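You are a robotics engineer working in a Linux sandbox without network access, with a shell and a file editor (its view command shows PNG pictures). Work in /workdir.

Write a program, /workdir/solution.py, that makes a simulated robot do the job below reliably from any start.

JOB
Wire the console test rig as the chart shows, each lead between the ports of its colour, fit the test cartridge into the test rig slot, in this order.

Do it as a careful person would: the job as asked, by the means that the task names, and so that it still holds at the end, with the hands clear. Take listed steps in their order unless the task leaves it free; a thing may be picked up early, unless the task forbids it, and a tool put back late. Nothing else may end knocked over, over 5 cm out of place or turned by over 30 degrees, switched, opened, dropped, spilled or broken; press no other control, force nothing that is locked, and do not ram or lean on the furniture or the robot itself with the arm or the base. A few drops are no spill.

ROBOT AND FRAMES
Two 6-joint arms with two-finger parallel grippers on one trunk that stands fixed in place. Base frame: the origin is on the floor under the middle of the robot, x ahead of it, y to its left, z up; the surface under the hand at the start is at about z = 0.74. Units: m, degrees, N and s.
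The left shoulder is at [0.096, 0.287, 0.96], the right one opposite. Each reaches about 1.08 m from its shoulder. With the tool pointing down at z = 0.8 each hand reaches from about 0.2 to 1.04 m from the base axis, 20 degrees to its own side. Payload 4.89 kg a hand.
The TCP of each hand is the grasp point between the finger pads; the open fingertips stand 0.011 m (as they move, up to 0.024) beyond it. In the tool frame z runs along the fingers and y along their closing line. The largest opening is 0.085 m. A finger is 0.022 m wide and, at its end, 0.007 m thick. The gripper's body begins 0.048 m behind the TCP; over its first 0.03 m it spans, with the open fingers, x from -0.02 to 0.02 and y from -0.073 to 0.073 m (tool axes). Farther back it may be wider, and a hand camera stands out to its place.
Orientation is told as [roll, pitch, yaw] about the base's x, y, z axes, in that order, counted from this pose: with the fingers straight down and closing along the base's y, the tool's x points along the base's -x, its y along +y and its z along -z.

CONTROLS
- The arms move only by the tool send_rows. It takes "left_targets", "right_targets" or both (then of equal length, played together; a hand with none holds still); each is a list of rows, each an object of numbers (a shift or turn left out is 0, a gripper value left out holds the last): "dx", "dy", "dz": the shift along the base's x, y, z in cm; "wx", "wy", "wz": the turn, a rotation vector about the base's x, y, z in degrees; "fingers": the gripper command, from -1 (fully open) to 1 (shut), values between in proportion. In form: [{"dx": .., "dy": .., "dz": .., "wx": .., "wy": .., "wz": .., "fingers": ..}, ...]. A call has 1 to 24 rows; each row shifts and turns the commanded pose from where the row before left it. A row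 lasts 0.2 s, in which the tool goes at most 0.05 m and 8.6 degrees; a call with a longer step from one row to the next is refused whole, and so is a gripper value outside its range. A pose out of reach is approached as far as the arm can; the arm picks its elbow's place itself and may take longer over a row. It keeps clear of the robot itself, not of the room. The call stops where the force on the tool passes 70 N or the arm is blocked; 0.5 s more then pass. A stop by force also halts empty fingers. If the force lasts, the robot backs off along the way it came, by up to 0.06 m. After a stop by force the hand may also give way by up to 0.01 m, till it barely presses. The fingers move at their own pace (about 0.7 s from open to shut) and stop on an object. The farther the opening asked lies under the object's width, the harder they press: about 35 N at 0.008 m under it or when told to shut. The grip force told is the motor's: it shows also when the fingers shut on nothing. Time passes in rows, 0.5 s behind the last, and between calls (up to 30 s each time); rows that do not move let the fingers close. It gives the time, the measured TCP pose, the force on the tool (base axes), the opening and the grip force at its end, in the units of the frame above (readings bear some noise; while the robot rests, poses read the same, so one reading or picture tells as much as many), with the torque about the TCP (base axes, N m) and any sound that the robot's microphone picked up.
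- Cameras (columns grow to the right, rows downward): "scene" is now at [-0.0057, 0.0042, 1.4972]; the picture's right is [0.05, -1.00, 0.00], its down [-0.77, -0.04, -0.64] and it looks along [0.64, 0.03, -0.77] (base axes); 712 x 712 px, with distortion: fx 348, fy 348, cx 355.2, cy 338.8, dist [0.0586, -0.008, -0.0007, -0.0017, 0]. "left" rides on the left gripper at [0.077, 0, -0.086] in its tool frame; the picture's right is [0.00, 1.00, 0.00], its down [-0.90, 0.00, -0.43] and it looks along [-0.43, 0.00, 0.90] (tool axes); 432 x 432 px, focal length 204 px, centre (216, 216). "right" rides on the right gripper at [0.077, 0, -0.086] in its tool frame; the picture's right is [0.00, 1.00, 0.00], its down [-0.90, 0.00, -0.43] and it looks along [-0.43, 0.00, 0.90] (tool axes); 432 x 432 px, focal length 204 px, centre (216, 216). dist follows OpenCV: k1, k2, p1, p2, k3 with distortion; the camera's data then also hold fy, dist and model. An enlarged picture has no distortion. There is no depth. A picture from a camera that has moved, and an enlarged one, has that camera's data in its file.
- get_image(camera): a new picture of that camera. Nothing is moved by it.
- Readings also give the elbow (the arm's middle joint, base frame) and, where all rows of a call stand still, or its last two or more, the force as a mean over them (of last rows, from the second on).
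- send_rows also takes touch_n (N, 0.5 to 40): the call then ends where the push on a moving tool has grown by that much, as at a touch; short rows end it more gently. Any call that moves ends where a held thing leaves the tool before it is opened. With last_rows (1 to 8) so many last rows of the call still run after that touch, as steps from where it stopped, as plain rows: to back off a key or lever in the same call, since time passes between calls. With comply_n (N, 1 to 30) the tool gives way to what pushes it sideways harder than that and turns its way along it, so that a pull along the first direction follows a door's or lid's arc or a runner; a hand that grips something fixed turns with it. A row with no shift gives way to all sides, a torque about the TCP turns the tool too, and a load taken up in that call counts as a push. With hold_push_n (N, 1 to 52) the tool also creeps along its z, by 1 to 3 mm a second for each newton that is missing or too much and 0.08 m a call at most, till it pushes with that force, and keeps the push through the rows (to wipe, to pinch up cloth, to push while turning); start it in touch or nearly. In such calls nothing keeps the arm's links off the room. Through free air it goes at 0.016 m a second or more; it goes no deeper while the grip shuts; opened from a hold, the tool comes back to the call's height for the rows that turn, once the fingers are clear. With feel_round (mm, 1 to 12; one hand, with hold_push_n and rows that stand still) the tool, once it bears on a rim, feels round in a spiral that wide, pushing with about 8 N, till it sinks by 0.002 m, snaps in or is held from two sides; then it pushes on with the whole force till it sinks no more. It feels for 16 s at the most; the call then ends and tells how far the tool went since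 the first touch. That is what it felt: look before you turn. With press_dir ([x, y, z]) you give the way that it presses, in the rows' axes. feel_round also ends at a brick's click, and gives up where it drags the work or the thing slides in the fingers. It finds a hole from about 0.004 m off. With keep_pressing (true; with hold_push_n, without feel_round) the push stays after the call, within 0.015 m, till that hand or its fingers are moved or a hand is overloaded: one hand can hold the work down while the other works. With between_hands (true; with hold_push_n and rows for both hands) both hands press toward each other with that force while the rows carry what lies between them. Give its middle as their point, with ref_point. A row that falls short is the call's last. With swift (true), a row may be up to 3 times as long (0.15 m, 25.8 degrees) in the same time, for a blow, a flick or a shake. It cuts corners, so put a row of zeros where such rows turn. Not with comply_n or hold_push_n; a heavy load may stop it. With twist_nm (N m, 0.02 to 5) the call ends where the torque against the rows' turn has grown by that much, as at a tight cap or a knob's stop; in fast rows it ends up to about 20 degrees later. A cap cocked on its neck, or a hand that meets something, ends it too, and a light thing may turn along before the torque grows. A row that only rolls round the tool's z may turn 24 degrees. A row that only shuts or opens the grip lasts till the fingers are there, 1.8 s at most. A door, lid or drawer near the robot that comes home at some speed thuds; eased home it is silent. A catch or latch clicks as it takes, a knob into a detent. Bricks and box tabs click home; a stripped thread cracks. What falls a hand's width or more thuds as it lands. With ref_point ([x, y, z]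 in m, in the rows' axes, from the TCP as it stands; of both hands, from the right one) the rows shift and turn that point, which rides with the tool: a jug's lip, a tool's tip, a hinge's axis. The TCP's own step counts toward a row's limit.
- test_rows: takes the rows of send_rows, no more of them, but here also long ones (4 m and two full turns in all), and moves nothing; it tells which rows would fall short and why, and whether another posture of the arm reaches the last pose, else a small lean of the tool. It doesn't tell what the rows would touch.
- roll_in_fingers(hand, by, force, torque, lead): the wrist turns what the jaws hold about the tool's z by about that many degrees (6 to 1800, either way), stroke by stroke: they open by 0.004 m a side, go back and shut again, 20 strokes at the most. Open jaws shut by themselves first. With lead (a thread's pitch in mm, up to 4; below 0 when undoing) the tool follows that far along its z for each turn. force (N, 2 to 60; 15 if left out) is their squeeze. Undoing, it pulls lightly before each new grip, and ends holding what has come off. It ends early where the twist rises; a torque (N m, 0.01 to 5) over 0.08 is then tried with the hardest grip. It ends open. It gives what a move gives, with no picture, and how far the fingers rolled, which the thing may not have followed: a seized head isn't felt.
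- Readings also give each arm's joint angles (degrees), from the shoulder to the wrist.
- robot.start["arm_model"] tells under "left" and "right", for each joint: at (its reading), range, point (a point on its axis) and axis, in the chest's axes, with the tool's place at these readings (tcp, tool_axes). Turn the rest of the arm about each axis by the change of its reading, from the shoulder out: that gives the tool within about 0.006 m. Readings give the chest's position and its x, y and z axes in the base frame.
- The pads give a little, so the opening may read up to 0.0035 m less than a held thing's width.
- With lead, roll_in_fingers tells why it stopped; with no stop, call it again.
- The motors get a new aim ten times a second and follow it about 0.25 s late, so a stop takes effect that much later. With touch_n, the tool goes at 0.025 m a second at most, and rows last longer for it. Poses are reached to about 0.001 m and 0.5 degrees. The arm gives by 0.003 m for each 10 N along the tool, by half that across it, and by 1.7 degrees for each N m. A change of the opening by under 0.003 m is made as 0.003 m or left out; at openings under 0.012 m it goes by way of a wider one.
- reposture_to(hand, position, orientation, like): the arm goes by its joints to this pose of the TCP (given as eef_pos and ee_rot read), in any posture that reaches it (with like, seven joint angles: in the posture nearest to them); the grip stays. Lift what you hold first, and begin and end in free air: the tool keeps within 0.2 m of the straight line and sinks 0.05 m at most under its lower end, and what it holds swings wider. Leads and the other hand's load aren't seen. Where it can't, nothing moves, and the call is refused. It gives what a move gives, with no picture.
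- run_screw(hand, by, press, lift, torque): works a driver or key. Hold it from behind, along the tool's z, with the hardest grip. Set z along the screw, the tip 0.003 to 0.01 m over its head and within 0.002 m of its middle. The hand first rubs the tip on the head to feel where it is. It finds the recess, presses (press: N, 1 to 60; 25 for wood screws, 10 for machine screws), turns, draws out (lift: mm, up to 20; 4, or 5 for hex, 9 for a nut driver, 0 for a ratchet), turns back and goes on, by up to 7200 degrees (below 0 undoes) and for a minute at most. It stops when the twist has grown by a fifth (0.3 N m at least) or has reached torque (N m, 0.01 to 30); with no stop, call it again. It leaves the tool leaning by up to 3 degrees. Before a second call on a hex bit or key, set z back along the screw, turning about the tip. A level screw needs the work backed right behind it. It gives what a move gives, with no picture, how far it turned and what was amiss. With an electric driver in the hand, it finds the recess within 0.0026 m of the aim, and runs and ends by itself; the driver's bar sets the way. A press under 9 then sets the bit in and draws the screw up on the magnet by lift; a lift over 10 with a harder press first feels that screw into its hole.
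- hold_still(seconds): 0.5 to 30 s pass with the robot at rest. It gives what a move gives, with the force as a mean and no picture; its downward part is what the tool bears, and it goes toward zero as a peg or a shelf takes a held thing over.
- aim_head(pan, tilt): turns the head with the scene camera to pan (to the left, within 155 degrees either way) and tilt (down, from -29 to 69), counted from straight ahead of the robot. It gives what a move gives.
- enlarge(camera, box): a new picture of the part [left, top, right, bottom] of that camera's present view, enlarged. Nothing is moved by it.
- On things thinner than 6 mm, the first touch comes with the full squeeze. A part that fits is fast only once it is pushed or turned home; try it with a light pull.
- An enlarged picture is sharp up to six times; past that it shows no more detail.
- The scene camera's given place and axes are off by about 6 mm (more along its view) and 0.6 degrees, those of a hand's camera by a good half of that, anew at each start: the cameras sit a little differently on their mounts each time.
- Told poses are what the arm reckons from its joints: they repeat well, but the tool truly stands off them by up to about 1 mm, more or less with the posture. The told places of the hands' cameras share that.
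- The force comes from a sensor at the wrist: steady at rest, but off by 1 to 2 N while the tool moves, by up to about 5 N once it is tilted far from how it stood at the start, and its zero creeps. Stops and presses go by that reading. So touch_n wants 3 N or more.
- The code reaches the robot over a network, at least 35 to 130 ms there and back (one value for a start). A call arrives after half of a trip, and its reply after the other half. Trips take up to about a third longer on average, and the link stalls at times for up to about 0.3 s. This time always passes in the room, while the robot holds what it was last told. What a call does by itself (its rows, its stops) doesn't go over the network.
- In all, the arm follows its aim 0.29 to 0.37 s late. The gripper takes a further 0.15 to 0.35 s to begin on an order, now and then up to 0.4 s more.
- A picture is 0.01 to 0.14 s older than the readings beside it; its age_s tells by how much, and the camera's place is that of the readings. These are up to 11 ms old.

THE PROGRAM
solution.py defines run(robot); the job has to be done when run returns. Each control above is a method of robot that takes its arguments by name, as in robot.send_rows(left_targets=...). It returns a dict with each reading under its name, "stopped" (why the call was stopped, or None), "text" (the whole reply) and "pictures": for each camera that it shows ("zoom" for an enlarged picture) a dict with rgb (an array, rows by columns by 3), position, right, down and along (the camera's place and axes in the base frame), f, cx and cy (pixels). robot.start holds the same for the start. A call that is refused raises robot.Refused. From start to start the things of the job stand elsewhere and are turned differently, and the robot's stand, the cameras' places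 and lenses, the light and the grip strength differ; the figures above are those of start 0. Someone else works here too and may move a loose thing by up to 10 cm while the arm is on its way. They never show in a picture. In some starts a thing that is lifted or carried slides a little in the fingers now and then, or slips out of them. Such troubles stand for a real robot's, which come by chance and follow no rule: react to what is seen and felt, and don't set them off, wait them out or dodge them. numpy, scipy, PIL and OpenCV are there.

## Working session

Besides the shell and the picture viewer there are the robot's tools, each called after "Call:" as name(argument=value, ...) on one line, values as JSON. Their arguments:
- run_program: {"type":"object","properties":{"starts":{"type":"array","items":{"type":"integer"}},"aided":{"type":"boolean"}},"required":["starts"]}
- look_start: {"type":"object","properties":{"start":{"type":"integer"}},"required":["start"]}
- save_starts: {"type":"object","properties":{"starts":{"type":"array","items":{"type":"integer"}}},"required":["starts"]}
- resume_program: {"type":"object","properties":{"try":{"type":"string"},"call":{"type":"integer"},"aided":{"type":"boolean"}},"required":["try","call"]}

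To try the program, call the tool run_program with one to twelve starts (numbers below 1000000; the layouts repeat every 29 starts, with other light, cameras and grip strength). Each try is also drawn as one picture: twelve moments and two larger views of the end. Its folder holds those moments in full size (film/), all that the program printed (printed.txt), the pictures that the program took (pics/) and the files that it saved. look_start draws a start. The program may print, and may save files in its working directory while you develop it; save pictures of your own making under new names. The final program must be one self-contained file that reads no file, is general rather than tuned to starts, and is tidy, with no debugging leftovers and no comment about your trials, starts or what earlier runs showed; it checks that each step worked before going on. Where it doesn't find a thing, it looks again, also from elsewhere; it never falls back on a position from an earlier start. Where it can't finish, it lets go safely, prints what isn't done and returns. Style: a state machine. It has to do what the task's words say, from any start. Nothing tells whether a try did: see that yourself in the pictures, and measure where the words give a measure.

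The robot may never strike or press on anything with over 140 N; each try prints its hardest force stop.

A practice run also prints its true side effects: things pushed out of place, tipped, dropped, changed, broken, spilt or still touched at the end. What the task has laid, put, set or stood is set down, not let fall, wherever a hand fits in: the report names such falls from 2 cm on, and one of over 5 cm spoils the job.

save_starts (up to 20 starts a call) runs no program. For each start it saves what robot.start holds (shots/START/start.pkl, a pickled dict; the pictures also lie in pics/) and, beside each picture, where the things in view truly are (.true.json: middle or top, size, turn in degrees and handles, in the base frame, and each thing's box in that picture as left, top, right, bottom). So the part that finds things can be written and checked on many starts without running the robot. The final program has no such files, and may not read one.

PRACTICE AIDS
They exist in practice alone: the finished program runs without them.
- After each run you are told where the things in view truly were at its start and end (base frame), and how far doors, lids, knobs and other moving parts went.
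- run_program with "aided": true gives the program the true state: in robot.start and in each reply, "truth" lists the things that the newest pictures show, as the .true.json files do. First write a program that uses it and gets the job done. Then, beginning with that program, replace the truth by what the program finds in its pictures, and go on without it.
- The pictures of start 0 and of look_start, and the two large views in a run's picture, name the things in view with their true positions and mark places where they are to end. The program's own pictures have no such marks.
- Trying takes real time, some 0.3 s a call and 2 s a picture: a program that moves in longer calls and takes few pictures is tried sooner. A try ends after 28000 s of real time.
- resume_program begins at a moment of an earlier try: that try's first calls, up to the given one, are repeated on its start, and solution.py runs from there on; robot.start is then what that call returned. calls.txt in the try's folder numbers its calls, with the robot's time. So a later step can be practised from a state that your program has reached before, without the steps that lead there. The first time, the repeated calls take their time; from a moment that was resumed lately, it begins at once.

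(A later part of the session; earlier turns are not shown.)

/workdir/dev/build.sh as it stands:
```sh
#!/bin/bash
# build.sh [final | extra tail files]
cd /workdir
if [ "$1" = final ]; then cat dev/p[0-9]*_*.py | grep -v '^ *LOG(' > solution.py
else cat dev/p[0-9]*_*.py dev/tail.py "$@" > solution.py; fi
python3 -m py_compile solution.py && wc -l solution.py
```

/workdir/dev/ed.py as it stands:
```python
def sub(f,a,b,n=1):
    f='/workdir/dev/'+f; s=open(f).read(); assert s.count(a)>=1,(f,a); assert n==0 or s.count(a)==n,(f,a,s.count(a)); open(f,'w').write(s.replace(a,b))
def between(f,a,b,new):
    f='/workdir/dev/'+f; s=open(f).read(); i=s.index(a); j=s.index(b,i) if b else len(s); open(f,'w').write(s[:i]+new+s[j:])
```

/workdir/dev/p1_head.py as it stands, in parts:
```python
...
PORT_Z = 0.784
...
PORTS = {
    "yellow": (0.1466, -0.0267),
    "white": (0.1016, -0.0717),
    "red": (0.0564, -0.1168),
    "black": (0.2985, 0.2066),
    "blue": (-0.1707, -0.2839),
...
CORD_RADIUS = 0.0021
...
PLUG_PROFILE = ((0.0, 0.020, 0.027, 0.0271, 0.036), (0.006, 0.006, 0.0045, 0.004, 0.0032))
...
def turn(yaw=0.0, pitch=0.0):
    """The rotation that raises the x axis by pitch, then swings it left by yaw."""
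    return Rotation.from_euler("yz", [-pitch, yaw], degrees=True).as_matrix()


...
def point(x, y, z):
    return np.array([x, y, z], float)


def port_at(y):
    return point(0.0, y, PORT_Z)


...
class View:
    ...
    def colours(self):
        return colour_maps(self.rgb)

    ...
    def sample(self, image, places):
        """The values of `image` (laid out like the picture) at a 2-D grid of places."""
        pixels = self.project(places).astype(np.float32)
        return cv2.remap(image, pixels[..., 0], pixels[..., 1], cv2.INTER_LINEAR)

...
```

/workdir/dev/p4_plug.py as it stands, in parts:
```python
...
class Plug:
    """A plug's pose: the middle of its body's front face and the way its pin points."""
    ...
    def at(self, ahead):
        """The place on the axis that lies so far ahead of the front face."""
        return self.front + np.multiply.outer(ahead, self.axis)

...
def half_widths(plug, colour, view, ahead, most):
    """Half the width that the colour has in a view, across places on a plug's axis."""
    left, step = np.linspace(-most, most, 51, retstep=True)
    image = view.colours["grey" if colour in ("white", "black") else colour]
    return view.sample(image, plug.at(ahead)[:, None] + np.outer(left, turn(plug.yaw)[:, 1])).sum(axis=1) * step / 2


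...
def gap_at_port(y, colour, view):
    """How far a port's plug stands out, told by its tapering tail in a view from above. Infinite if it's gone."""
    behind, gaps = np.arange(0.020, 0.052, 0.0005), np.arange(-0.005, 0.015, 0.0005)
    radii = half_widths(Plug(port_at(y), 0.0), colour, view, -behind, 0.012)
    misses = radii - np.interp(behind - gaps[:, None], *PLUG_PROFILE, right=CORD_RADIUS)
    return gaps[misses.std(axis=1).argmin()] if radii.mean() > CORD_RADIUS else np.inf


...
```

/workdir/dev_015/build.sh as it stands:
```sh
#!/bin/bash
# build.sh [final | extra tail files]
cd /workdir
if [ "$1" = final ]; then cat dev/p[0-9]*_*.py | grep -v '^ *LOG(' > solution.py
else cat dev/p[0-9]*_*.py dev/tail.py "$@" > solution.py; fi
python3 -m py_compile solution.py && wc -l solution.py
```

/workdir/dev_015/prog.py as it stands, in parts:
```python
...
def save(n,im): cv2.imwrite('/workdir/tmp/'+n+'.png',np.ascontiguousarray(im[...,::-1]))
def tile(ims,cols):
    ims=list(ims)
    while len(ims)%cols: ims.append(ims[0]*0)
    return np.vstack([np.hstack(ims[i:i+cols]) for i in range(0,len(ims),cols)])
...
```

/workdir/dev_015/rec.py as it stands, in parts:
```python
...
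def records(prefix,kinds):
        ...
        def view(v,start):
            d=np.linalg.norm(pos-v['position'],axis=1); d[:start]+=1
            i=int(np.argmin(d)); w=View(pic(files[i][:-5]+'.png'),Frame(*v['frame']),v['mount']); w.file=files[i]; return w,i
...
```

Call:
run_program(starts=[19,20,22,23,25,26,12,14,17,18,29,38], aided=true)

```text
start 19: the program ran to its end; ended at 509 s after 286 calls; force stops 0; side effects: none; picture: runs/019_start19/film.png
truly, at the start (base frame, m): patch lead middle [0.609, 0.481, 0.743]; power plug middle [0.701, 0.507, 0.746], turned -87.0 degrees; power plug middle [0.703, 0.465, 0.746], turned -87.0 degrees; patch lead middle [0.507, 0.566, 0.742]; phono plug middle [0.602, 0.572, 0.746], turned -99.0 degrees; phono plug middle [0.596, 0.531, 0.746], turned -98.0 degrees; patch lead middle [0.879, 0.478, 0.743]; phono plug middle [0.97, 0.505, 0.746], turned -86.0 degrees; phono plug middle [0.973, 0.463, 0.746], turned -86.0 degrees; patch lead middle [0.617, -0.54, 0.743]; phono plug middle [0.696, -0.486, 0.746], turned -69.0 degrees; phono plug middle [0.712, -0.525, 0.746], turned -69.0 degrees; patch lead middle [0.716, -0.582, 0.743]; monitor plug middle [0.812, -0.564, 0.746], turned -92.0 degrees; monitor plug middle [0.811, -0.606, 0.746], turned -92.0 degrees; test cartridge middle [0.752, 0.379, 0.785], turned -4.0 degrees
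truly, at the end (base frame, m): patch lead middle [0.61, 0.249, 0.762]; power plug middle [0.701, 0.288, 0.783], turned -94.0 degrees; power plug middle [0.694, 0.196, 0.783], turned -94.0 degrees; patch lead middle [0.598, -0.034, 0.763]; phono plug middle [0.683, 0.046, 0.784], turned -93.0 degrees; phono plug middle [0.67, -0.126, 0.784], turned -95.0 degrees; patch lead middle [0.602, 0.051, 0.772]; phono plug middle [0.689, 0.136, 0.784], turned -93.0 degrees; phono plug middle [0.676, -0.036, 0.784], turned -95.0 degrees; patch lead middle [0.603, 0.02, 0.774]; phono plug middle [0.673, -0.08, 0.783], turned -96.0 degrees; phono plug middle [0.686, 0.091, 0.784], turned 87.0 degrees; patch lead middle [0.624, -0.217, 0.761]; monitor plug middle [0.659, -0.292, 0.784], turned -95.0 degrees; monitor plug middle [0.668, -0.18, 0.784], turned -95.0 degrees; test cartridge middle [0.757, 0.116, 0.847], turned -95.0 degrees
Done: the rig is wired and the cartridge is fitted.
{'survey': 1, 'find_plug': 10, 'take_plug': 10, 'push_plug': 10, 'find_cartridge': 1}

start 20: the program ran to its end; ended at 526 s after 292 calls; force stops 0; side effects: none; picture: runs/019_start20/film.png
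truly, at the start (base frame, m): patch lead middle [0.602, 0.442, 0.743]; power plug middle [0.694, 0.436, 0.746], turned -105.0 degrees; power plug middle [0.688, 0.393, 0.746], turned -109.0 degrees; patch lead middle [0.58, 0.535, 0.743]; phono plug middle [0.68, 0.526, 0.746], turned -100.0 degrees; phono plug middle [0.658, 0.494, 0.746], turned -105.0 degrees; patch lead middle [0.825, 0.423, 0.743]; phono plug middle [0.899, 0.483, 0.746], turned -63.0 degrees; phono plug middle [0.918, 0.446, 0.746], turned -63.0 degrees; patch lead middle [0.69, -0.557, 0.743]; phono plug middle [0.784, -0.538, 0.746], turned -91.0 degrees; phono plug middle [0.783, -0.58, 0.746], turned -91.0 degrees; patch lead middle [0.54, -0.631, 0.743]; monitor plug middle [0.636, -0.61, 0.746], turned -90.0 degrees; monitor plug middle [0.636, -0.652, 0.746], turned -90.0 degrees; test cartridge middle [0.767, 0.309, 0.785], turned 0.0 degrees
truly, at the end (base frame, m): patch lead middle [0.634, 0.169, 0.762]; power plug middle [0.723, 0.214, 0.783], turned -91.0 degrees; power plug middle [0.722, 0.122, 0.784], turned -91.0 degrees; patch lead middle [0.642, -0.114, 0.762]; phono plug middle [0.721, -0.028, 0.784], turned -89.0 degrees; phono plug middle [0.72, -0.201, 0.784], turned -91.0 degrees; patch lead middle [0.641, -0.024, 0.766]; phono plug middle [0.722, 0.062, 0.784], turned -90.0 degrees; phono plug middle [0.721, -0.111, 0.784], turned -91.0 degrees; patch lead middle [0.641, -0.068, 0.763]; phono plug middle [0.721, 0.016, 0.783], turned -89.0 degrees; phono plug middle [0.72, -0.155, 0.784], turned -92.0 degrees; patch lead middle [0.658, -0.294, 0.773]; monitor plug middle [0.721, -0.368, 0.784], turned -91.0 degrees; monitor plug middle [0.722, -0.255, 0.784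], turned -91.0 degrees; test cartridge middle [0.79, 0.047, 0.847], turned -90.0 degrees
Done: the rig is wired and the cartridge is fitted.
{'survey': 1, 'find_plug': 10, 'take_plug': 10, 'push_plug': 11, 'find_cartridge': 1}

start 22: the program ran to its end; ended at 506 s after 282 calls; force stops 0; side effects: none; picture: runs/019_start22/film.png
truly, at the start (base frame, m): patch lead middle [0.43, 0.463, 0.739]; power plug middle [0.522, 0.487, 0.746], turned -88.0 degrees; power plug middle [0.524, 0.446, 0.746], turned -88.0 degrees; patch lead middle [0.556, 0.551, 0.743]; phono plug middle [0.648, 0.572, 0.746], turned -90.0 degrees; phono plug middle [0.648, 0.53, 0.746], turned -90.0 degrees; patch lead middle [0.877, 0.43, 0.743]; phono plug middle [0.967, 0.46, 0.746], turned -84.0 degrees; phono plug middle [0.971, 0.419, 0.746], turned -84.0 degrees; patch lead middle [0.541, -0.513, 0.743]; phono plug middle [0.635, -0.496, 0.746], turned -92.0 degrees; phono plug middle [0.633, -0.538, 0.746], turned -92.0 degrees; patch lead middle [0.557, -0.593, 0.743]; monitor plug middle [0.652, -0.569, 0.746], turned -88.0 degrees; monitor plug middle [0.653, -0.611, 0.746], turned -88.0 degrees; test cartridge middle [0.678, 0.401, 0.785], turned 1.0 degrees
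truly, at the end (base frame, m): patch lead middle [0.548, 0.259, 0.763]; power plug middle [0.636, 0.306, 0.784], turned -89.0 degrees; power plug middle [0.637, 0.214, 0.783], turned -89.0 degrees; patch lead middle [0.561, -0.023, 0.763]; phono plug middle [0.638, 0.064, 0.784], turned -89.0 degrees; phono plug middle [0.64, -0.109, 0.784], turned -91.0 degrees; patch lead middle [0.558, 0.066, 0.766]; phono plug middle [0.637, 0.154, 0.784], turned -89.0 degrees; phono plug middle [0.639, -0.019, 0.784], turned -90.0 degrees; patch lead middle [0.605, 0.021, 0.777]; phono plug middle [0.639, -0.064, 0.784], turned -90.0 degrees; phono plug middle [0.638, 0.109, 0.784], turned -91.0 degrees; patch lead middle [0.553, -0.215, 0.781]; monitor plug middle [0.644, -0.276, 0.784], turned -90.0 degrees; monitor plug middle [0.643, -0.163, 0.784], turned 92.0 degrees; test cartridge middle [0.706, 0.14, 0.847], turned -90.0 degrees
Done: the rig is wired and the cartridge is fitted.
{'survey': 1, 'find_plug': 10, 'take_plug': 10, 'push_plug': 10, 'find_cartridge': 1}

start 23: the program ran to its end; ended at 544 s after 301 calls; force stops 0; side effects: none; picture: runs/019_start23/film.png
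truly, at the start (base frame, m): patch lead middle [0.629, 0.539, 0.743]; power plug middle [0.724, 0.552, 0.746], turned -95.0 degrees; power plug middle [0.72, 0.51, 0.746], turned -95.0 degrees; patch lead middle [0.644, 0.597, 0.743]; phono plug middle [0.735, 0.625, 0.746], turned -86.0 degrees; phono plug middle [0.738, 0.583, 0.746], turned -86.0 degrees; patch lead middle [0.987, 0.521, 0.743]; phono plug middle [1.079, 0.497, 0.746], turned -117.0 degrees; phono plug middle [1.059, 0.459, 0.746], turned -117.0 degrees; patch lead middle [0.582, -0.49, 0.743]; phono plug middle [0.657, -0.431, 0.746], turned -64.0 degrees; phono plug middle [0.675, -0.468, 0.746], turned -64.0 degrees; patch lead middle [0.664, -0.543, 0.743]; monitor plug middle [0.759, -0.519, 0.746], turned -88.0 degrees; monitor plug middle [0.76, -0.561, 0.746], turned -88.0 degrees; test cartridge middle [0.783, 0.414, 0.785], turned 3.0 degrees
truly, at the end (base frame, m): patch lead middle [0.658, 0.267, 0.762]; power plug middle [0.744, 0.317, 0.784], turned -87.0 degrees; power plug middle [0.748, 0.225, 0.784], turned -87.0 degrees; patch lead middle [0.682, -0.015, 0.763]; phono plug middle [0.755, 0.075, 0.784], turned -86.0 degrees; phono plug middle [0.764, -0.097, 0.784], turned -88.0 degrees; patch lead middle [0.676, 0.074, 0.766]; phono plug middle [0.751, 0.165, 0.784], turned -86.0 degrees; phono plug middle [0.759, -0.007, 0.784], turned -89.0 degrees; patch lead middle [0.726, 0.031, 0.779]; phono plug middle [0.762, -0.053, 0.784], turned -87.0 degrees; phono plug middle [0.753, 0.12, 0.784], turned -89.0 degrees; patch lead middle [0.73, -0.195, 0.761]; monitor plug middle [0.774, -0.264, 0.784], turned -87.0 degrees; monitor plug middle [0.769, -0.151, 0.784],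 turned -88.0 degrees; test cartridge middle [0.821, 0.153, 0.847], turned -87.0 degrees
Done: the rig is wired and the cartridge is fitted.
{'survey': 1, 'find_plug': 10, 'take_plug': 10, 'push_plug': 11, 'find_cartridge': 1}

start 25: the program ran to its end; ended at 522 s after 306 calls; force stops 0; side effects: none; picture: runs/019_start25/film.png
truly, at the start (base frame, m): patch lead middle [0.472, 0.437, 0.743]; power plug middle [0.556, 0.482, 0.746], turned -75.0 degrees; power plug middle [0.567, 0.442, 0.746], turned -75.0 degrees; patch lead middle [0.553, 0.561, 0.743]; phono plug middle [0.647, 0.575, 0.746], turned -94.0 degrees; phono plug middle [0.644, 0.533, 0.746], turned -94.0 degrees; patch lead middle [0.854, 0.432, 0.743]; phono plug middle [0.944, 0.404, 0.746], turned -120.0 degrees; phono plug middle [0.923, 0.367, 0.746], turned -120.0 degrees; patch lead middle [0.492, -0.494, 0.743]; phono plug middle [0.588, -0.485, 0.746], turned -97.0 degrees; phono plug middle [0.582, -0.526, 0.746], turned -97.0 degrees; patch lead middle [0.63, -0.552, 0.743]; monitor plug middle [0.723, -0.519, 0.746], turned -87.0 degrees; monitor plug middle [0.726, -0.561, 0.746], turned -87.0 degrees; test cartridge middle [0.7, 0.372, 0.785], turned -4.0 degrees
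truly, at the end (base frame, m): patch lead middle [0.56, 0.24, 0.762]; power plug middle [0.651, 0.28, 0.784], turned -94.0 degrees; power plug middle [0.646, 0.188, 0.784], turned -94.0 degrees; patch lead middle [0.553, -0.043, 0.764]; phono plug middle [0.636, 0.038, 0.784], turned -93.0 degrees; phono plug middle [0.626, -0.134, 0.784], turned -94.0 degrees; patch lead middle [0.556, 0.041, 0.771]; phono plug middle [0.642, 0.128, 0.784], turned -92.0 degrees; phono plug middle [0.631, -0.044, 0.784], turned -94.0 degrees; patch lead middle [0.557, 0.01, 0.775]; phono plug middle [0.628, -0.089, 0.784], turned -94.0 degrees; phono plug middle [0.639, 0.084, 0.783], turned -104.0 degrees; patch lead middle [0.56, -0.225, 0.772]; monitor plug middle [0.618, -0.301, 0.784], turned -94.0 degrees; monitor plug middle [0.625, -0.188, 0.784], turned -93.0 degrees; test cartridge middle [0.71, 0.109, 0.847], turned -94.0 degrees
Done: the rig is wired and the cartridge is fitted.
{'survey': 1, 'find_plug': 10, 'take_plug': 10, 'push_plug': 11, 'unplug': 1, 'find_cartridge': 1}

start 26: the program ran to its end; ended at 538 s after 307 calls; force stops 0; side effects: none; picture: runs/019_start26/film.png
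truly, at the start (base frame, m): patch lead middle [0.497, 0.442, 0.743]; power plug middle [0.593, 0.44, 0.746], turned -101.0 degrees; power plug middle [0.583, 0.403, 0.746], turned -104.0 degrees; patch lead middle [0.506, 0.505, 0.743]; phono plug middle [0.599, 0.52, 0.746], turned -92.0 degrees; phono plug middle [0.598, 0.482, 0.746], turned -95.0 degrees; patch lead middle [0.687, 0.454, 0.743]; phono plug middle [0.782, 0.446, 0.746], turned -108.0 degrees; phono plug middle [0.769, 0.406, 0.746], turned -108.0 degrees; patch lead middle [0.397, -0.489, 0.741]; phono plug middle [0.49, -0.514, 0.746], turned -117.0 degrees; phono plug middle [0.471, -0.551, 0.746], turned -117.0 degrees; patch lead middle [0.586, -0.624, 0.743]; monitor plug middle [0.682, -0.604, 0.746], turned -90.0 degrees; monitor plug middle [0.682, -0.646, 0.746], turned -90.0 degrees; test cartridge middle [0.636, 0.326, 0.785], turned 1.0 degrees
truly, at the end (base frame, m): patch lead middle [0.507, 0.182, 0.761]; power plug middle [0.594, 0.23, 0.783], turned -89.0 degrees; power plug middle [0.597, 0.138, 0.784], turned -89.0 degrees; patch lead middle [0.523, -0.1, 0.763]; phono plug middle [0.599, -0.012, 0.784], turned -88.0 degrees; phono plug middle [0.603, -0.184, 0.784], turned -90.0 degrees; patch lead middle [0.519, -0.015, 0.77]; phono plug middle [0.597, 0.078, 0.784], turned -87.0 degrees; phono plug middle [0.601, -0.095, 0.784], turned -89.0 degrees; patch lead middle [0.522, -0.046, 0.772]; phono plug middle [0.601, -0.139, 0.783], turned -90.0 degrees; phono plug middle [0.598, 0.033, 0.783], turned 95.0 degrees; patch lead middle [0.516, -0.291, 0.78]; monitor plug middle [0.608, -0.351, 0.784], turned -89.0 degrees; monitor plug middle [0.606, -0.239, 0.784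], turned 91.0 degrees; test cartridge middle [0.667, 0.065, 0.847], turned -89.0 degrees
Done: the rig is wired and the cartridge is fitted.
{'survey': 1, 'find_plug': 11, 'take_plug': 11, 'push_plug': 11, 'put_down': 1, 'find_cartridge': 1}

start 12: the program ran to its end; ended at 485 s after 280 calls; force stops 0; side effects: none; picture: runs/019_start12/film.png
truly, at the start (base frame, m): patch lead middle [0.396, 0.481, 0.741]; power plug middle [0.47, 0.542, 0.746], turned -63.0 degrees; power plug middle [0.489, 0.505, 0.746], turned -63.0 degrees; patch lead middle [0.49, 0.599, 0.743]; phono plug middle [0.581, 0.626, 0.746], turned -86.0 degrees; phono plug middle [0.584, 0.584, 0.746], turned -86.0 degrees; patch lead middle [0.803, 0.447, 0.743]; phono plug middle [0.884, 0.497, 0.746], turned -71.0 degrees; phono plug middle [0.898, 0.458, 0.746], turned -71.0 degrees; patch lead middle [0.442, -0.425, 0.743]; phono plug middle [0.536, -0.413, 0.746], turned -95.0 degrees; phono plug middle [0.532, -0.455, 0.746], turned -95.0 degrees; patch lead middle [0.595, -0.471, 0.743]; monitor plug middle [0.691, -0.442, 0.746], turned -96.0 degrees; monitor plug middle [0.687, -0.483, 0.746], turned -96.0 degrees; test cartridge middle [0.651, 0.437, 0.785], turned 1.0 degrees
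truly, at the end (base frame, m): patch lead middle [0.521, 0.294, 0.762]; power plug middle [0.609, 0.342, 0.783], turned -90.0 degrees; power plug middle [0.61, 0.25, 0.783], turned -90.0 degrees; patch lead middle [0.536, 0.012, 0.762]; phono plug middle [0.612, 0.099, 0.784], turned -89.0 degrees; phono plug middle [0.615, -0.073, 0.784], turned -90.0 degrees; patch lead middle [0.533, 0.101, 0.766]; phono plug middle [0.611, 0.189, 0.784], turned -89.0 degrees; phono plug middle [0.613, 0.017, 0.784], turned -90.0 degrees; patch lead middle [0.571, 0.051, 0.79]; phono plug middle [0.614, -0.028, 0.784], turned -89.0 degrees; phono plug middle [0.612, 0.144, 0.784], turned -90.0 degrees; patch lead middle [0.529, -0.175, 0.772]; monitor plug middle [0.619, -0.24, 0.784], turned -90.0 degrees; monitor plug middle [0.618, -0.127, 0.784], turned 91.0 degrees; test cartridge middle [0.68, 0.176, 0.847], turned -90.0 degrees
Done: the rig is wired and the cartridge is fitted.
{'survey': 1, 'find_plug': 10, 'take_plug': 10, 'push_plug': 10, 'find_cartridge': 1}

start 14: the program ran to its end; ended at 532 s after 292 calls; force stops 0; side effects: none; picture: runs/019_start14/film.png
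truly, at the start (base frame, m): patch lead middle [0.52, 0.381, 0.743]; power plug middle [0.598, 0.435, 0.746], turned -68.0 degrees; power plug middle [0.614, 0.396, 0.746], turned -68.0 degrees; patch lead middle [0.494, 0.511, 0.743]; phono plug middle [0.588, 0.526, 0.746], turned -94.0 degrees; phono plug middle [0.585, 0.484, 0.746], turned -94.0 degrees; patch lead middle [0.756, 0.505, 0.743]; phono plug middle [0.85, 0.491, 0.746], turned -111.0 degrees; phono plug middle [0.836, 0.452, 0.746], turned -111.0 degrees; patch lead middle [0.542, -0.585, 0.743]; phono plug middle [0.628, -0.542, 0.746], turned -76.0 degrees; phono plug middle [0.638, -0.583, 0.746], turned -76.0 degrees; patch lead middle [0.64, -0.541, 0.743]; monitor plug middle [0.727, -0.586, 0.746], turned -105.0 degrees; test cartridge middle [0.619, 0.318, 0.785], turned 2.0 degrees; test rig slot middle [0.651, 0.056, 0.823], turned -88.0 degrees
truly, at the end (base frame, m): patch lead middle [0.548, 0.194, 0.765]; power plug middle [0.581, 0.13, 0.784], turned -89.0 degrees; power plug middle [0.579, 0.221, 0.784], turned -88.0 degrees; patch lead middle [0.52, -0.107, 0.773]; phono plug middle [0.589, -0.192, 0.784], turned -92.0 degrees; phono plug middle [0.585, -0.021, 0.784], turned -87.0 degrees; patch lead middle [0.505, -0.019, 0.767]; phono plug middle [0.582, 0.069, 0.784], turned -88.0 degrees; phono plug middle [0.587, -0.103, 0.784], turned -90.0 degrees; patch lead middle [0.506, -0.064, 0.762]; phono plug middle [0.583, 0.024, 0.783], turned -87.0 degrees; phono plug middle [0.588, -0.148, 0.784], turned -90.0 degrees; patch lead middle [0.504, -0.311, 0.78]; monitor plug middle [0.596, -0.36, 0.784], turned 91.0 degrees; monitor plug middle [0.593, -0.247, 0.784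], turned -88.0 degrees; test cartridge middle [0.651, 0.056, 0.847], turned -89.0 degrees
Done: the rig is wired and the cartridge is fitted.
{'survey': 1, 'find_plug': 11, 'take_plug': 10, 'push_plug': 11, 'find_cartridge': 1}

start 17: the program ran to its end; ended at 507 s after 283 calls; force stops 0; side effects: none; picture: runs/019_start17/film.png
truly, at the start (base frame, m): patch lead middle [0.435, 0.333, 0.743]; power plug middle [0.511, 0.391, 0.746], turned -66.0 degrees; power plug middle [0.529, 0.353, 0.746], turned -66.0 degrees; patch lead middle [0.44, 0.454, 0.743]; phono plug middle [0.533, 0.475, 0.746], turned -90.0 degrees; phono plug middle [0.533, 0.433, 0.746], turned -90.0 degrees; patch lead middle [0.737, 0.31, 0.743]; phono plug middle [0.81, 0.286, 0.746], turned -94.0 degrees; phono plug middle [0.807, 0.244, 0.746], turned -94.0 degrees; patch lead middle [0.403, -0.632, 0.743]; phono plug middle [0.489, -0.591, 0.746], turned -77.0 degrees; phono plug middle [0.499, -0.632, 0.746], turned -77.0 degrees; patch lead middle [0.587, -0.712, 0.743]; monitor plug middle [0.653, -0.639, 0.746], turned -54.0 degrees; monitor plug middle [0.677, -0.674, 0.746], turned -54.0 degrees; test cartridge middle [0.624, 0.283, 0.785], turned 0.0 degrees
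truly, at the end (base frame, m): patch lead middle [0.493, 0.142, 0.762]; power plug middle [0.581, 0.188, 0.784], turned -90.0 degrees; power plug middle [0.581, 0.096, 0.783], turned -91.0 degrees; patch lead middle [0.502, -0.141, 0.762]; phono plug middle [0.581, -0.055, 0.783], turned -88.0 degrees; phono plug middle [0.581, -0.227, 0.784], turned -91.0 degrees; patch lead middle [0.501, -0.042, 0.781]; phono plug middle [0.581, 0.035, 0.783], turned -87.0 degrees; phono plug middle [0.581, -0.137, 0.784], turned -90.0 degrees; patch lead middle [0.502, -0.094, 0.777]; phono plug middle [0.581, -0.182, 0.783], turned -90.0 degrees; phono plug middle [0.581, -0.009, 0.783], turned -94.0 degrees; patch lead middle [0.493, -0.332, 0.779]; monitor plug middle [0.583, -0.394, 0.784], turned -90.0 degrees; monitor plug middle [0.584, -0.281, 0.784], turned 90.0 degrees; test cartridge middle [0.65, 0.021, 0.847], turned -90.0 degrees
Done: the rig is wired and the cartridge is fitted.
{'survey': 1, 'find_plug': 10, 'take_plug': 10, 'push_plug': 10, 'find_cartridge': 1}

start 18: the program ran to its end; ended at 551 s after 306 calls; force stops 0; side effects: none; picture: runs/019_start18/film.png
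truly, at the start (base frame, m): patch lead middle [0.607, 0.415, 0.743]; power plug middle [0.694, 0.456, 0.746], turned -77.0 degrees; power plug middle [0.703, 0.415, 0.746], turned -77.0 degrees; patch lead middle [0.674, 0.509, 0.743]; phono plug middle [0.768, 0.527, 0.746], turned -92.0 degrees; phono plug middle [0.766, 0.485, 0.746], turned -92.0 degrees; patch lead middle [0.877, 0.442, 0.743]; phono plug middle [0.967, 0.472, 0.746], turned -84.0 degrees; phono plug middle [0.971, 0.43, 0.746], turned -84.0 degrees; patch lead middle [0.729, -0.588, 0.743]; phono plug middle [0.802, -0.526, 0.746], turned -62.0 degrees; phono plug middle [0.821, -0.563, 0.746], turned -62.0 degrees; patch lead middle [0.779, -0.638, 0.743]; monitor plug middle [0.873, -0.613, 0.746], turned -87.0 degrees; monitor plug middle [0.875, -0.655, 0.746], turned -87.0 degrees; test cartridge middle [0.81, 0.346, 0.785], turned 1.0 degrees
truly, at the end (base frame, m): patch lead middle [0.68, 0.203, 0.762]; power plug middle [0.768, 0.25, 0.784], turned -89.0 degrees; power plug middle [0.769, 0.158, 0.783], turned -89.0 degrees; patch lead middle [0.695, -0.079, 0.762]; phono plug middle [0.771, 0.008, 0.783], turned -88.0 degrees; phono plug middle [0.774, -0.165, 0.784], turned -90.0 degrees; patch lead middle [0.692, 0.01, 0.766]; phono plug middle [0.77, 0.098, 0.784], turned -88.0 degrees; phono plug middle [0.773, -0.075, 0.784], turned -90.0 degrees; patch lead middle [0.733, -0.034, 0.777]; phono plug middle [0.773, -0.12, 0.784], turned -89.0 degrees; phono plug middle [0.771, 0.053, 0.784], turned -91.0 degrees; patch lead middle [0.708, -0.262, 0.775]; monitor plug middle [0.779, -0.332, 0.784], turned -89.0 degrees; monitor plug middle [0.777, -0.219, 0.784], turned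 -89.0 degrees; test cartridge middle [0.839, 0.084, 0.847], turned -89.0 degrees
Done: the rig is wired and the cartridge is fitted.
{'survey': 1, 'find_plug': 10, 'take_plug': 10, 'push_plug': 11, 'unplug': 1, 'find_cartridge': 1}

start 29: the program ran to its end; ended at 614 s after 340 calls; force stops 0; side effects: none; picture: runs/019_start29/film.png
truly, at the start (base frame, m): patch lead middle [0.655, 0.533, 0.743]; power plug middle [0.749, 0.554, 0.746], turned -90.0 degrees; power plug middle [0.749, 0.512, 0.746], turned -90.0 degrees; patch lead middle [0.656, 0.601, 0.743]; phono plug middle [0.748, 0.622, 0.746], turned -90.0 degrees; phono plug middle [0.748, 0.58, 0.746], turned -90.0 degrees; patch lead middle [0.795, 0.581, 0.746]; phono plug middle [0.848, 0.573, 0.746], turned -125.0 degrees; phono plug middle [0.824, 0.539, 0.746], turned -125.0 degrees; patch lead middle [0.583, -0.475, 0.743]; phono plug middle [0.659, -0.417, 0.746], turned -65.0 degrees; phono plug middle [0.677, -0.455, 0.746], turned -65.0 degrees; patch lead middle [0.756, -0.552, 0.743]; monitor plug middle [0.84, -0.502, 0.746], turned -72.0 degrees; monitor plug middle [0.854, -0.542, 0.746], turned -72.0 degrees; test cartridge middle [0.818, 0.417, 0.785], turned -1.0 degrees
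truly, at the end (base frame, m): patch lead middle [0.685, 0.278, 0.762]; power plug middle [0.774, 0.323, 0.784], turned -91.0 degrees; power plug middle [0.773, 0.231, 0.784], turned -91.0 degrees; patch lead middle [0.721, 0.002, 0.763]; phono plug middle [0.769, -0.092, 0.784], turned -90.0 degrees; phono plug middle [0.771, 0.081, 0.784], turned -91.0 degrees; patch lead middle [0.722, 0.077, 0.783]; phono plug middle [0.77, -0.002, 0.784], turned -92.0 degrees; phono plug middle [0.772, 0.17, 0.784], turned 91.0 degrees; patch lead middle [0.71, 0.051, 0.766]; phono plug middle [0.769, -0.047, 0.784], turned -91.0 degrees; phono plug middle [0.771, 0.126, 0.784], turned -91.0 degrees; patch lead middle [0.679, -0.197, 0.781]; monitor plug middle [0.769, -0.259, 0.784], turned -91.0 degrees; monitor plug middle [0.771, -0.146, 0.784], turned 94.0 degrees; test cartridge middle [0.84, 0.155, 0.847], turned -91.0 degrees
Done: the rig is wired and the cartridge is fitted.
{'survey': 1, 'find_plug': 12, 'take_plug': 10, 'push_plug': 12, 'unplug': 2, 'find_cartridge': 1}

start 38: the program ran to its end; ended at 538 s after 307 calls; force stops 0; side effects: none; picture: runs/019_start38/film.png
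truly, at the start (base frame, m): patch lead middle [0.518, 0.452, 0.745]; power plug middle [0.608, 0.483, 0.746], turned -86.0 degrees; power plug middle [0.611, 0.441, 0.746], turned -86.0 degrees; patch lead middle [0.444, 0.469, 0.743]; phono plug middle [0.539, 0.475, 0.746], turned -99.0 degrees; phono plug middle [0.533, 0.434, 0.746], turned -99.0 degrees; patch lead middle [0.791, 0.382, 0.743]; phono plug middle [0.873, 0.411, 0.746], turned -69.0 degrees; phono plug middle [0.888, 0.372, 0.746], turned -69.0 degrees; patch lead middle [0.527, -0.549, 0.743]; phono plug middle [0.622, -0.538, 0.746], turned -96.0 degrees; phono plug middle [0.617, -0.58, 0.746], turned -97.0 degrees; patch lead middle [0.587, -0.578, 0.744]; monitor plug middle [0.685, -0.586, 0.746], turned -108.0 degrees; monitor plug middle [0.672, -0.626, 0.746], turned -107.0 degrees; test cartridge middle [0.663, 0.334, 0.785], turned -6.0 degrees
truly, at the end (base frame, m): patch lead middle [0.519, 0.209, 0.762]; power plug middle [0.611, 0.244, 0.784], turned -96.0 degrees; power plug middle [0.601, 0.153, 0.784], turned -96.0 degrees; patch lead middle [0.498, -0.074, 0.762]; phono plug middle [0.584, 0.003, 0.783], turned -95.0 degrees; phono plug middle [0.567, -0.168, 0.784], turned -97.0 degrees; patch lead middle [0.522, 0.012, 0.773]; phono plug middle [0.576, -0.079, 0.784], turned -97.0 degrees; phono plug middle [0.594, 0.093, 0.784], turned -95.0 degrees; patch lead middle [0.534, -0.035, 0.772]; phono plug middle [0.571, -0.124, 0.784], turned -96.0 degrees; phono plug middle [0.59, 0.048, 0.784], turned -97.0 degrees; patch lead middle [0.486, -0.256, 0.776]; monitor plug middle [0.551, -0.335, 0.784], turned -96.0 degrees; monitor plug middle [0.563, -0.222, 0.784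], turned -96.0 degrees; test cartridge middle [0.661, 0.071, 0.847], turned -96.0 degrees
Done: the rig is wired and the cartridge is fitted.
{'survey': 1, 'find_plug': 12, 'take_plug': 11, 'push_plug': 11, 'put_down': 1, 'find_cartridge': 1}
```

```bash
cd /workdir; python3 dev/sum2.py 019 | cut -c1-900
```

```text
--- 019_start12
--- F2 >-284L ok | blu F(-113,-46,y86,r0/24) >-171R ok | red F2 >-117L ok | red F(-95,116,y76,r0/24) >56R ok | whi F2 >-72L ok | whi F(-85,220,y83,r0/24) >102R RIMFIT ok | yel F2 >-27L ok | yel F(-72,205,y70,r0/24) >147R ok | bla F2 >207L ok | bla F(-117,444,y81,r0/24) >298R ok | 247 --- [1.1.] [1.1.51.5] [1.51.51.5] [1.51.5] | --- C:[0.0293,0.3944,0.7846]L ok
--- 019_start14
 34 --- F(105,-512,y-18,r0/24)^whi | whi F2 >-72L ok | whi F(-102,169,y79,r0/24) >102R ok | blu F2 >-171R ok | blu F(-89,-434,y-70,r0/24) >-284L ok | red F2 >56L ok | red F(-86,289,y73,r0/24) >-117L ok | yel F2 >-27L ok | 185 yel F(-86,207,y74,r0/24) >147R MISS[-1.3_-0.9_-0.4] >147R[-0.3,1.1,p-2.9] ok | bla F2 >207L ok | bla F(-38,492,y73,r0/24) >298R ok | 257 --- [1.4.] [1.51.1.] [1.51.51.] [1.51.5] | --- C:[0.0293,0.3938,0.7841]L ok
--- 019_start17
--- F2 >-284L ok | blu F(-94,-33,y69,r0/24) >-171R ok | red F2 >-117L ok | red F(-89,115,y74,r0/24) >56R[0.7,-1.3,p-2.8] ok | whi F2 >-72L ok | whi F(-81,219,y82,r0/24) >102R ok | yel F2 >-27L ok | yel F(-129,217,y118,r0/24) >147R[0.4,-0.2,p-3.1] ok | bla F2 >207L ok | bla F(-106,444,y77,r0/24) >298R ok | 247 --- [1.1.] [1.51.1.] [0.51.0.5] [-0.-0.] | 256 --- C:[0.0282,0.3939,0.7857]L MISS[_0.0003_-0.0006_0.0007] ok
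--- 019_start18
--- F2 >-284L ok | blu F(-129,-5,y98,r0/24) >-171R RIMFIT ok | red F2 >-117L ok | red F(-96,116,y76,r0/24) >56R[-0.0,1.8,p-1.3] ok | whi F2 >-72L ok | whi F(-138,212,y95,r0/24) >102R ok | yel F2 >-27L ok | yel F(-107,207,y80,r0/24) >147R ok | bla F2 >207L ok | bla F(-110,445,y79,r0/24) >298R ok | 247 --- [0.50.5] [0.51.0.5] [-0.5-0.-0.] [-0.12.] | 256 blu UNPLUG pop >-171R ok | 272 --- [0.5-0.] [-0.0.50.5] [0.50.50.5] [0.5-0.] | --- C:[0.0308,0.3937,0.7838]L ok
--- 019_start19
--- F2 >-284L ok | blu F(-127,-5,y96,r0/24) >-171R ok | red F2 >-117L ok | red F(-91,114,y75,r0/24) >56R ok | whi F2 >-72L ok | whi F(-75,183,y65,r0/24) >102R[1.9,-1.7,p-0.6] ok | yel F2 >-27L ok | yel F(-77,204,y70,r0/24) >147R ok | bla F2 >207L ok | bla F(-98,445,y76,r0/24) >298R ok | 247 --- [0.50.5] [1.1.1.] [1.1.51.] [0.5-0.5] | --- C:[0.0292,0.393,0.7855]L ok
--- 019_start20
--- F2 >-284L ok |  56 blu F(-110,-7,y95,r0/24) >-171R[-0.4,2.3,p4.5] MISS[-14.1_-0.2_-0.1] >-171R ok | red F2 >-117L ok | red F(-49,109,y62,r0/24) >56R RIMFIT ok | whi F2 >-72L ok | whi F(-86,173,y75,r0/24) >102R ok | yel F2 >-27L ok | yel F(-81,206,y72,r0/24) >147R ok | bla F2 >207L ok | bla F(-104,445,y78,r0/24) >298R ok | 257 --- [1.1.] [1.1.51.] [-0.5-0.-0.5] [-0.-0.] | --- C:[0.0292,0.3937,0.7841]L ok
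--- 019_start22
--- F2 >-284L ok | blu F(-102,-22,y71,r0/24) >-171R ok | red F2 >-117L ok | red F(-97,114,y76,r0/24) >56R ok | whi F2 >-72L ok | whi F(-95,219,y84,r0/24) >102R ok | yel F2 >-27L ok | yel F(-103,206,y78,r0/24) >147R ok | bla F2 >207L ok | bla F(-114,445,y80,r0/24) >298R ok | 247 --- [1.51.5] [1.1.51.5] [1.1.51.] [0.5-0.] | --- C:[0.0286,0.3942,0.784]L ok
--- 019_start23
--- F2 >-284L ok | blu F(-87,-5,y80,r0/24) >-171R RIMFIT ok | red F2 >-117L ok | red F(-88,114,y74,r0/24) >56R ok | whi F2 >-72L ok | whi F(-71,219,y79,r0/24) >102R ok | 162 yel F0 F2 >-27L MISS[-4.9_1.1_-1.1] >-27L ok | yel F(-91,190,y69,r0/24) >147R ok | bla F2 >207L ok | bla F(-72,445,y69,r0/24) >298R ok | 266 --- [1.1.] [1.1.1.] [1.1.1.] [1.51.] | --- C:[0.0295,0.3942,0.7852]L ok
--- 019_start25
--- F2 >-284L ok | blu F(-121,-6,y87,r0/24) >-171R RIMFIT ok | red F2 >-117L ok | red F(-96,117,y76,r0/24) >56R ok | whi F2 >-72L ok | whi F(-84,210,y74,r0/24) >102R ok | yel F2 >-27L ok | yel F(-99,158,y64,r0/24) >147R ok | bla F2 >207L ok | bla F(-112,444,y79,r0/24) >298R ok | 247 --- [1.1.] [1.51.51.5] [1.51.51.5] [1.58.] | 256 blu UNPLUG pop >-171R ok | 273 --- [1.51.] [1.1.1.] [0.51.0.5] [1.1.] | --- C:[0.029,0.394,0.785]L ok
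--- 019_start26
--- F2 >-284L ok |  56 blu F(-99,-32,y71,r0/24) >-171R MISS[-5.5_1.2_-1.3] >-171R ok | red F2 >-117L ok | red F(-89,115,y74,r0/24) >56R ok | whi F2 >-72L[2.0,-0.3,p-3.0] ok | whi F(-83,200,y72,r0/24) >102R ok | yel F2 >-27L ok | yel F(-90,204,y74,r0/24) >147R ok | bla F2 >207L ok | 237 bla F(-97,446,y76,r0/24) >298R PUT_DOWN | bla F(-79,406,y62,r0/24) >298R ok | 272 --- [1.1.5] [1.52.1.5] [2.2.52.] [1.0.5] | --- C:[0.0294,0.394,0.7844]L ok
--- 019_start29
--- F2 >-284L ok |  56 blu F(-43,-10,y64,r0/24) UNPLUG pop >-284L ok | blu F(-118,-12,y78,r0/24) >-171R ok | red F2 >-117L ok | red F(-82,164,y87,r0/24) >56R ok | whi F2 >-72L ok | whi F(-122,212,y91,r0/24) >102R ok | yel F2 FLAT >-27L ok | 205 yel F0 F(-95,33,y95,r0/0) UNPLUG pop >-27L ok | 234 yel F0 F(-116,50,y89,r0/24) FLAT >147R ok | bla F2 >207L ok | bla F(-69,446,y69,r0/24) >298R ok | 305 --- [1.1.] [4.1.51.5] [1.1.1.] [0.51.] | --- C:[0.0302,0.3935,0.7849]L ok
--- 019_start38
--- F2 >-284L ok |  56 blu F(-131,-7,y97,r0/24) >-171R[-0.3,1.5,p4.3] MISS[-14.9__0.1_-0.2] >-171R ok |  86 red F2^bla | bla F2 >207L ok | 111 bla F(-107,475,y88,r32/24) FLAT PLOUGH32. W0.0031 PUT_DOWN | bla F(-88,469,y85,r24/24) PLOUGH24. >298R ok | red F2 >-117L ok | red F(-94,126,y78,r0/24) >56R ok | whi F2 >-72L ok | whi F(-124,205,y82,r0/24) >102R ok | yel F2 >147L ok | yel F(-97,387,y86,r0/24) >-27L ok | 275 --- [1.1.] [1.51.1.] [0.50.50.5] [0.50.5] | --- C:[0.0289,0.394,0.7849]L ok
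```

View /workdir/runs/019_start25/film.png

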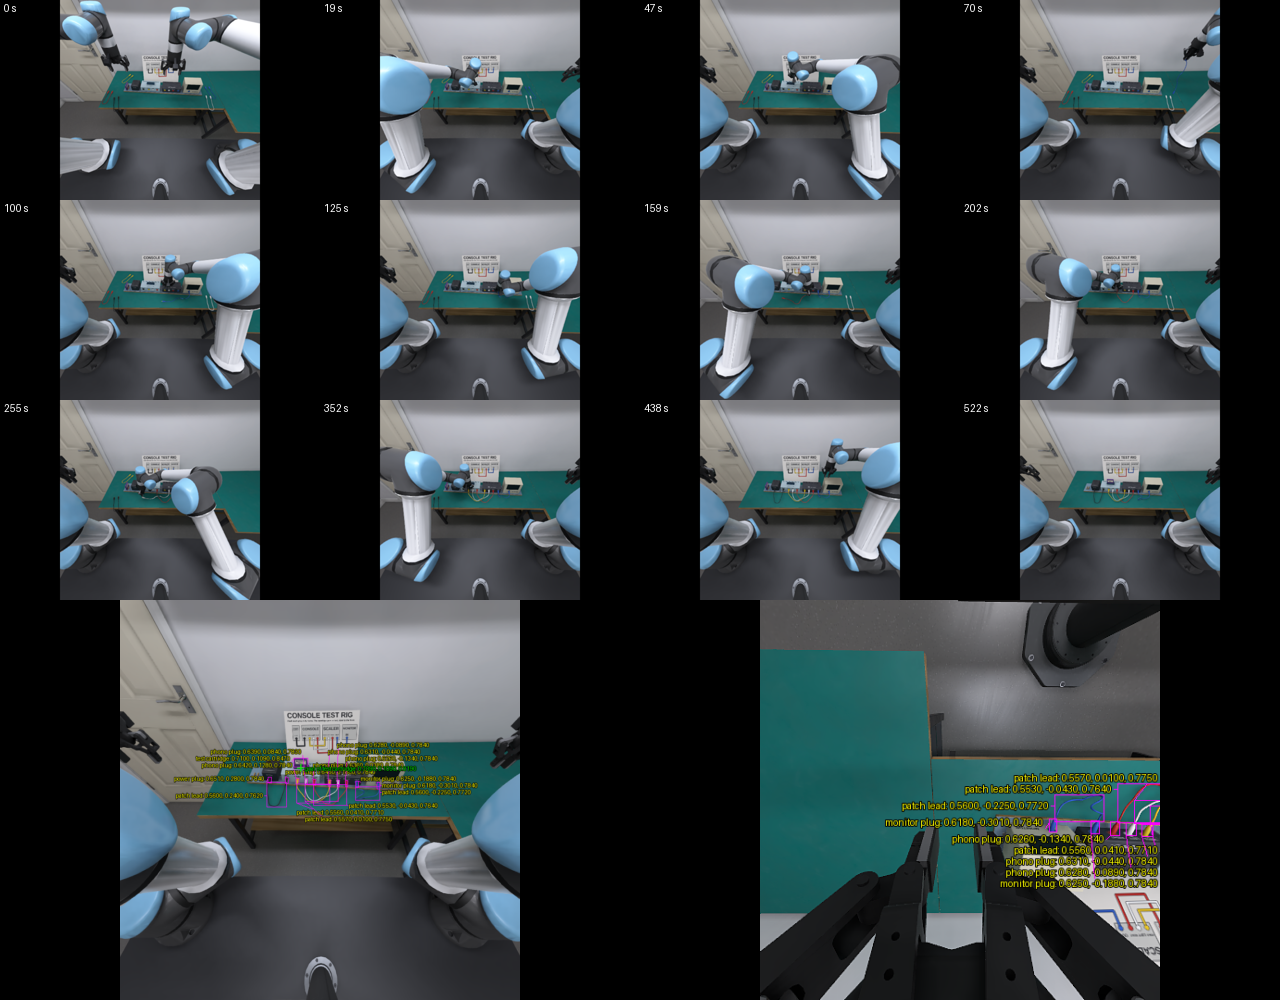

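```bash
cd /workdir/dev && cat > t18.py <<'E'
from rec import *
R=records('019',('wiring',))+records('018',('wiring',))+records('017',('wiring',)); ims=[]
for r in R:
    v=r['view']
    for c,ys in PORTS.items():
        for y in ys:
            if abs(y-r['middle'])<0.07:
                g=gap_at_port(y,c,v)
                t=[p for n,p in r['truth'] if abs(p[1]-y)<0.01 and p[2]>0.77]
                if g>0.0029 or g<-0.001:
                    print(r['run'],c,y,round(g*1000,1),t, v.position.round(3))
                    xs=np.linspace(0.005,-0.075,320); yy=y+np.linspace(0.03,-0.03,240)
                    im=v.sample(v.rgb,point(0,0,PORT_Z)+xs[:,None,None]*X+yy[None,:,None]*Y).copy(); cv2.putText(im,r['run']+' %.1f'%(g*1000),(3,12),0,0.4,(255,255,0),1); ims.append(im)
save('a',tile(ims[:12],6))
E
python3 t18.py
```

```text
019_start14 black 0.2985 4.0 [array([-0.0138,  0.2971,  0.7842])] [-0.028  0.246  1.038]
019_start18 blue -0.1707 12.0 [array([-0.0102, -0.1708,  0.7831])] [-0.028 -0.232  1.042]
019_start25 blue -0.1707 8.0 [array([-0.0115, -0.1712,  0.7838])] [-0.03  -0.229  1.041]
019_start29 red 0.0564 4.0 [array([-0.0145,  0.0573,  0.7841])] [-0.03   0.102  1.042]
017_start0 red 0.0564 4.5 [array([-0.0142,  0.0566,  0.7835])] [-0.03   0.1    1.043]
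017_start21 black 0.2985 -4.5 [array([-0.0144,  0.2998,  0.784 ])] [-0.028  0.251  1.04 ]
```

View /workdir/tmp/a.png

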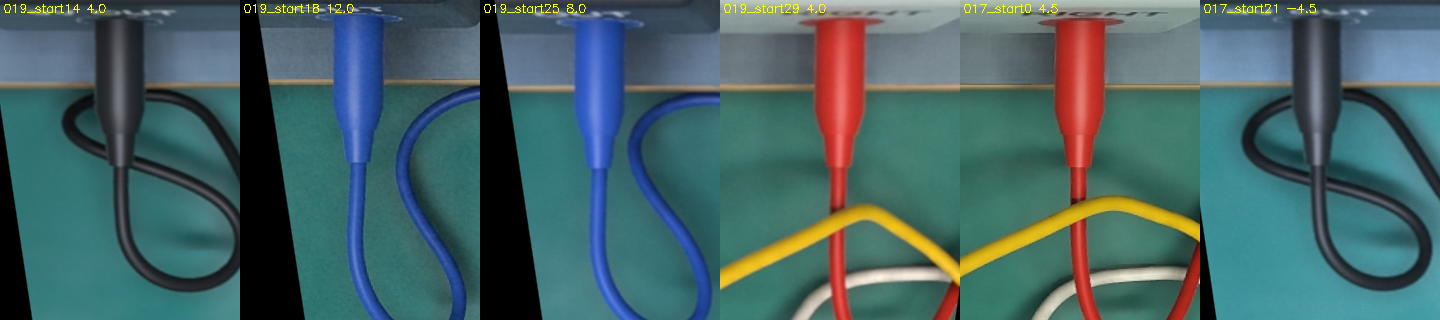

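```bash
cd /workdir/dev && cat > t19.py <<'E'
from rec import *
from collections import defaultdict
R=records('019',('wiring',))+records('018',('wiring',))+records('017',('wiring',)); S=defaultdict(list)
def hw(plug,colour,view,ahead,most):
    left, step = np.linspace(0, most, 26, retstep=True)
    image = view.colours["grey" if colour in ("white", "black") else colour]
    halves=[view.sample(image, plug.at(ahead)[:, None] + np.outer(s*(left+step/2), turn(plug.yaw)[:, 1])) for s in (1,-1)]
    return sum(np.minimum.accumulate(h,axis=1).sum(axis=1) for h in halves)*step/2
def gap(y,colour,view,shift,mode):
    behind, gaps = np.arange(0.016, 0.050, 0.0005), np.arange(-0.005, 0.015, 0.0005)
    plug=Plug(port_at(y)+shift*X, 0.0)
    radii = (hw if mode[0] else half_widths)(plug, colour, view, -behind, mode[1])
    misses = radii - np.interp(behind - gaps[:, None], *PLUG_PROFILE, right=CORD_RADIUS)
    misses-=np.median(misses,axis=1,keepdims=True)
    return gaps[np.minimum(abs(misses),mode[2]).mean(axis=1).argmin()] if radii.mean() > CORD_RADIUS else np.inf
for r in R:
    v=r['view']
    for mode in ((0,0.012,1),(0,0.008,1),(0,0.008,0.0006),(0,0.008,0.0004),(1,0.008,0.0006)):
        for shift in (0,0.006):
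            gs=[(gap(y,c,v,shift,mode)-shift) for c,ys in PORTS.items() for y in ys if abs(y-r['middle'])<0.07]
            S[mode,shift]+=gs; S[mode,shift,'spread'].append(np.ptp(gs))
for k in S: print(k,len(S[k]),(np.percentile(S[k],[0,1,5,50,95,99,100])*1000).round(1))
E
time python3 t19.py
```

```text
((0, 0.012, 1), 0) 372 [-5.  -0.5  0.5  1.5  2.   2.6  8.5]
((0, 0.012, 1), 0, 'spread') 149 [0.  0.  0.  0.  1.  5.8 8. ]
((0, 0.012, 1), 0.006) 372 [-5.5 -3.  -0.2  1.   2.   2.1  8. ]
((0, 0.012, 1), 0.006, 'spread') 149 [0.  0.  0.  0.  4.8 6.8 8. ]
((0, 0.008, 1), 0) 372 [-3.5 -0.5  0.5  1.5  2.   2.5  3. ]
((0, 0.008, 1), 0, 'spread') 149 [0.  0.  0.  0.  0.8 2.3 4.5]
((0, 0.008, 1), 0.006) 372 [-5.  -3.  -0.   1.   1.7  2.   2. ]
((0, 0.008, 1), 0.006, 'spread') 149 [0.  0.  0.  0.  3.5 5.5 5.5]
((0, 0.008, 0.0006), 0) 372 [-2.5 -0.1  0.5  1.5  2.5  3.   3.5]
((0, 0.008, 0.0006), 0, 'spread') 149 [0.  0.  0.  0.5 0.5 1.5 4. ]
((0, 0.008, 0.0006), 0.006) 372 [-5.5 -0.5 -0.   1.5  2.5  3.   3.5]
((0, 0.008, 0.0006), 0.006, 'spread') 149 [0.  0.  0.  0.5 1.5 4.6 7.5]
((0, 0.008, 0.0004), 0) 372 [-4.  -0.3  0.5  1.5  2.5  3.   3.5]
((0, 0.008, 0.0004), 0, 'spread') 149 [0.  0.  0.  0.5 1.  3.8 5.5]
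((0, 0.008, 0.0004), 0.006) 372 [-5.5 -0.6  0.5  1.5  2.7  3.1  4. ]
((0, 0.008, 0.0004), 0.006, 'spread') 149 [0.  0.  0.  0.5 2.  5.3 7.5]
((1, 0.008, 0.0006), 0) 372 [-5.  -5.  -5.   1.5  2.5  8.6  nan]
((1, 0.008, 0.0006), 0, 'spread') 149 [nan nan nan nan nan nan nan]
((1, 0.008, 0.0006), 0.006) 372 [-11.  -11.  -10.2   1.5   3.    7.    nan]
((1, 0.008, 0.0006), 0.006, 'spread') 149 [ 0.  0.  0.  1. 13. 19. nan]
numpy/_core/_methods.py:235: RuntimeWarning: invalid value encountered in subtract
  return um.subtract(
numpy/lib/_function_base_impl.py:4671: RuntimeWarning: invalid value encountered in subtract
  diff_b_a = subtract(b, a)
numpy/lib/_function_base_impl.py:4674: RuntimeWarning: invalid value encountered in subtract
  subtract(b, diff_b_a * (1 - t), out=lerp_interpolation, where=t >= 0.5,

real	0m4.361s
user	0m4.001s
sys	0m0.540s
```

```bash
cd /workdir/dev && python3 - <<'E'
from ed import *
between('p4_plug.py','    behind, gaps = np.arange(0.020','class Plan','''    behind, gaps = np.arange(0.016, 0.050, 0.0005), np.arange(-0.005, 0.015, 0.0005)
    radii = half_widths(Plug(port_at(y), 0.0), colour, view, -behind, 0.008)
    if radii.mean() < CORD_RADIUS:
        return np.inf
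    misses = radii - np.interp(behind - gaps[:, None], *PLUG_PROFILE, right=CORD_RADIUS)
    return gaps[abs(misses - np.median(misses, axis=1, keepdims=True)).sum(axis=1).argmin()]


''')
E
cd ..; dev/build.sh final && python3 -m pyflakes solution.py; python3 -m pycodestyle --max-line-length=120 solution.py | head -20; awk 'length>120{print FILENAME": "FNR": "length}' solution.py; grep -n "LOG" solution.py; cat -s solution.py | wc -l
```

```text
1563 solution.py
solution.py: 1329: 121
1519
python3.13: No module named pyflakes
python3.13: No module named pycodestyle
```

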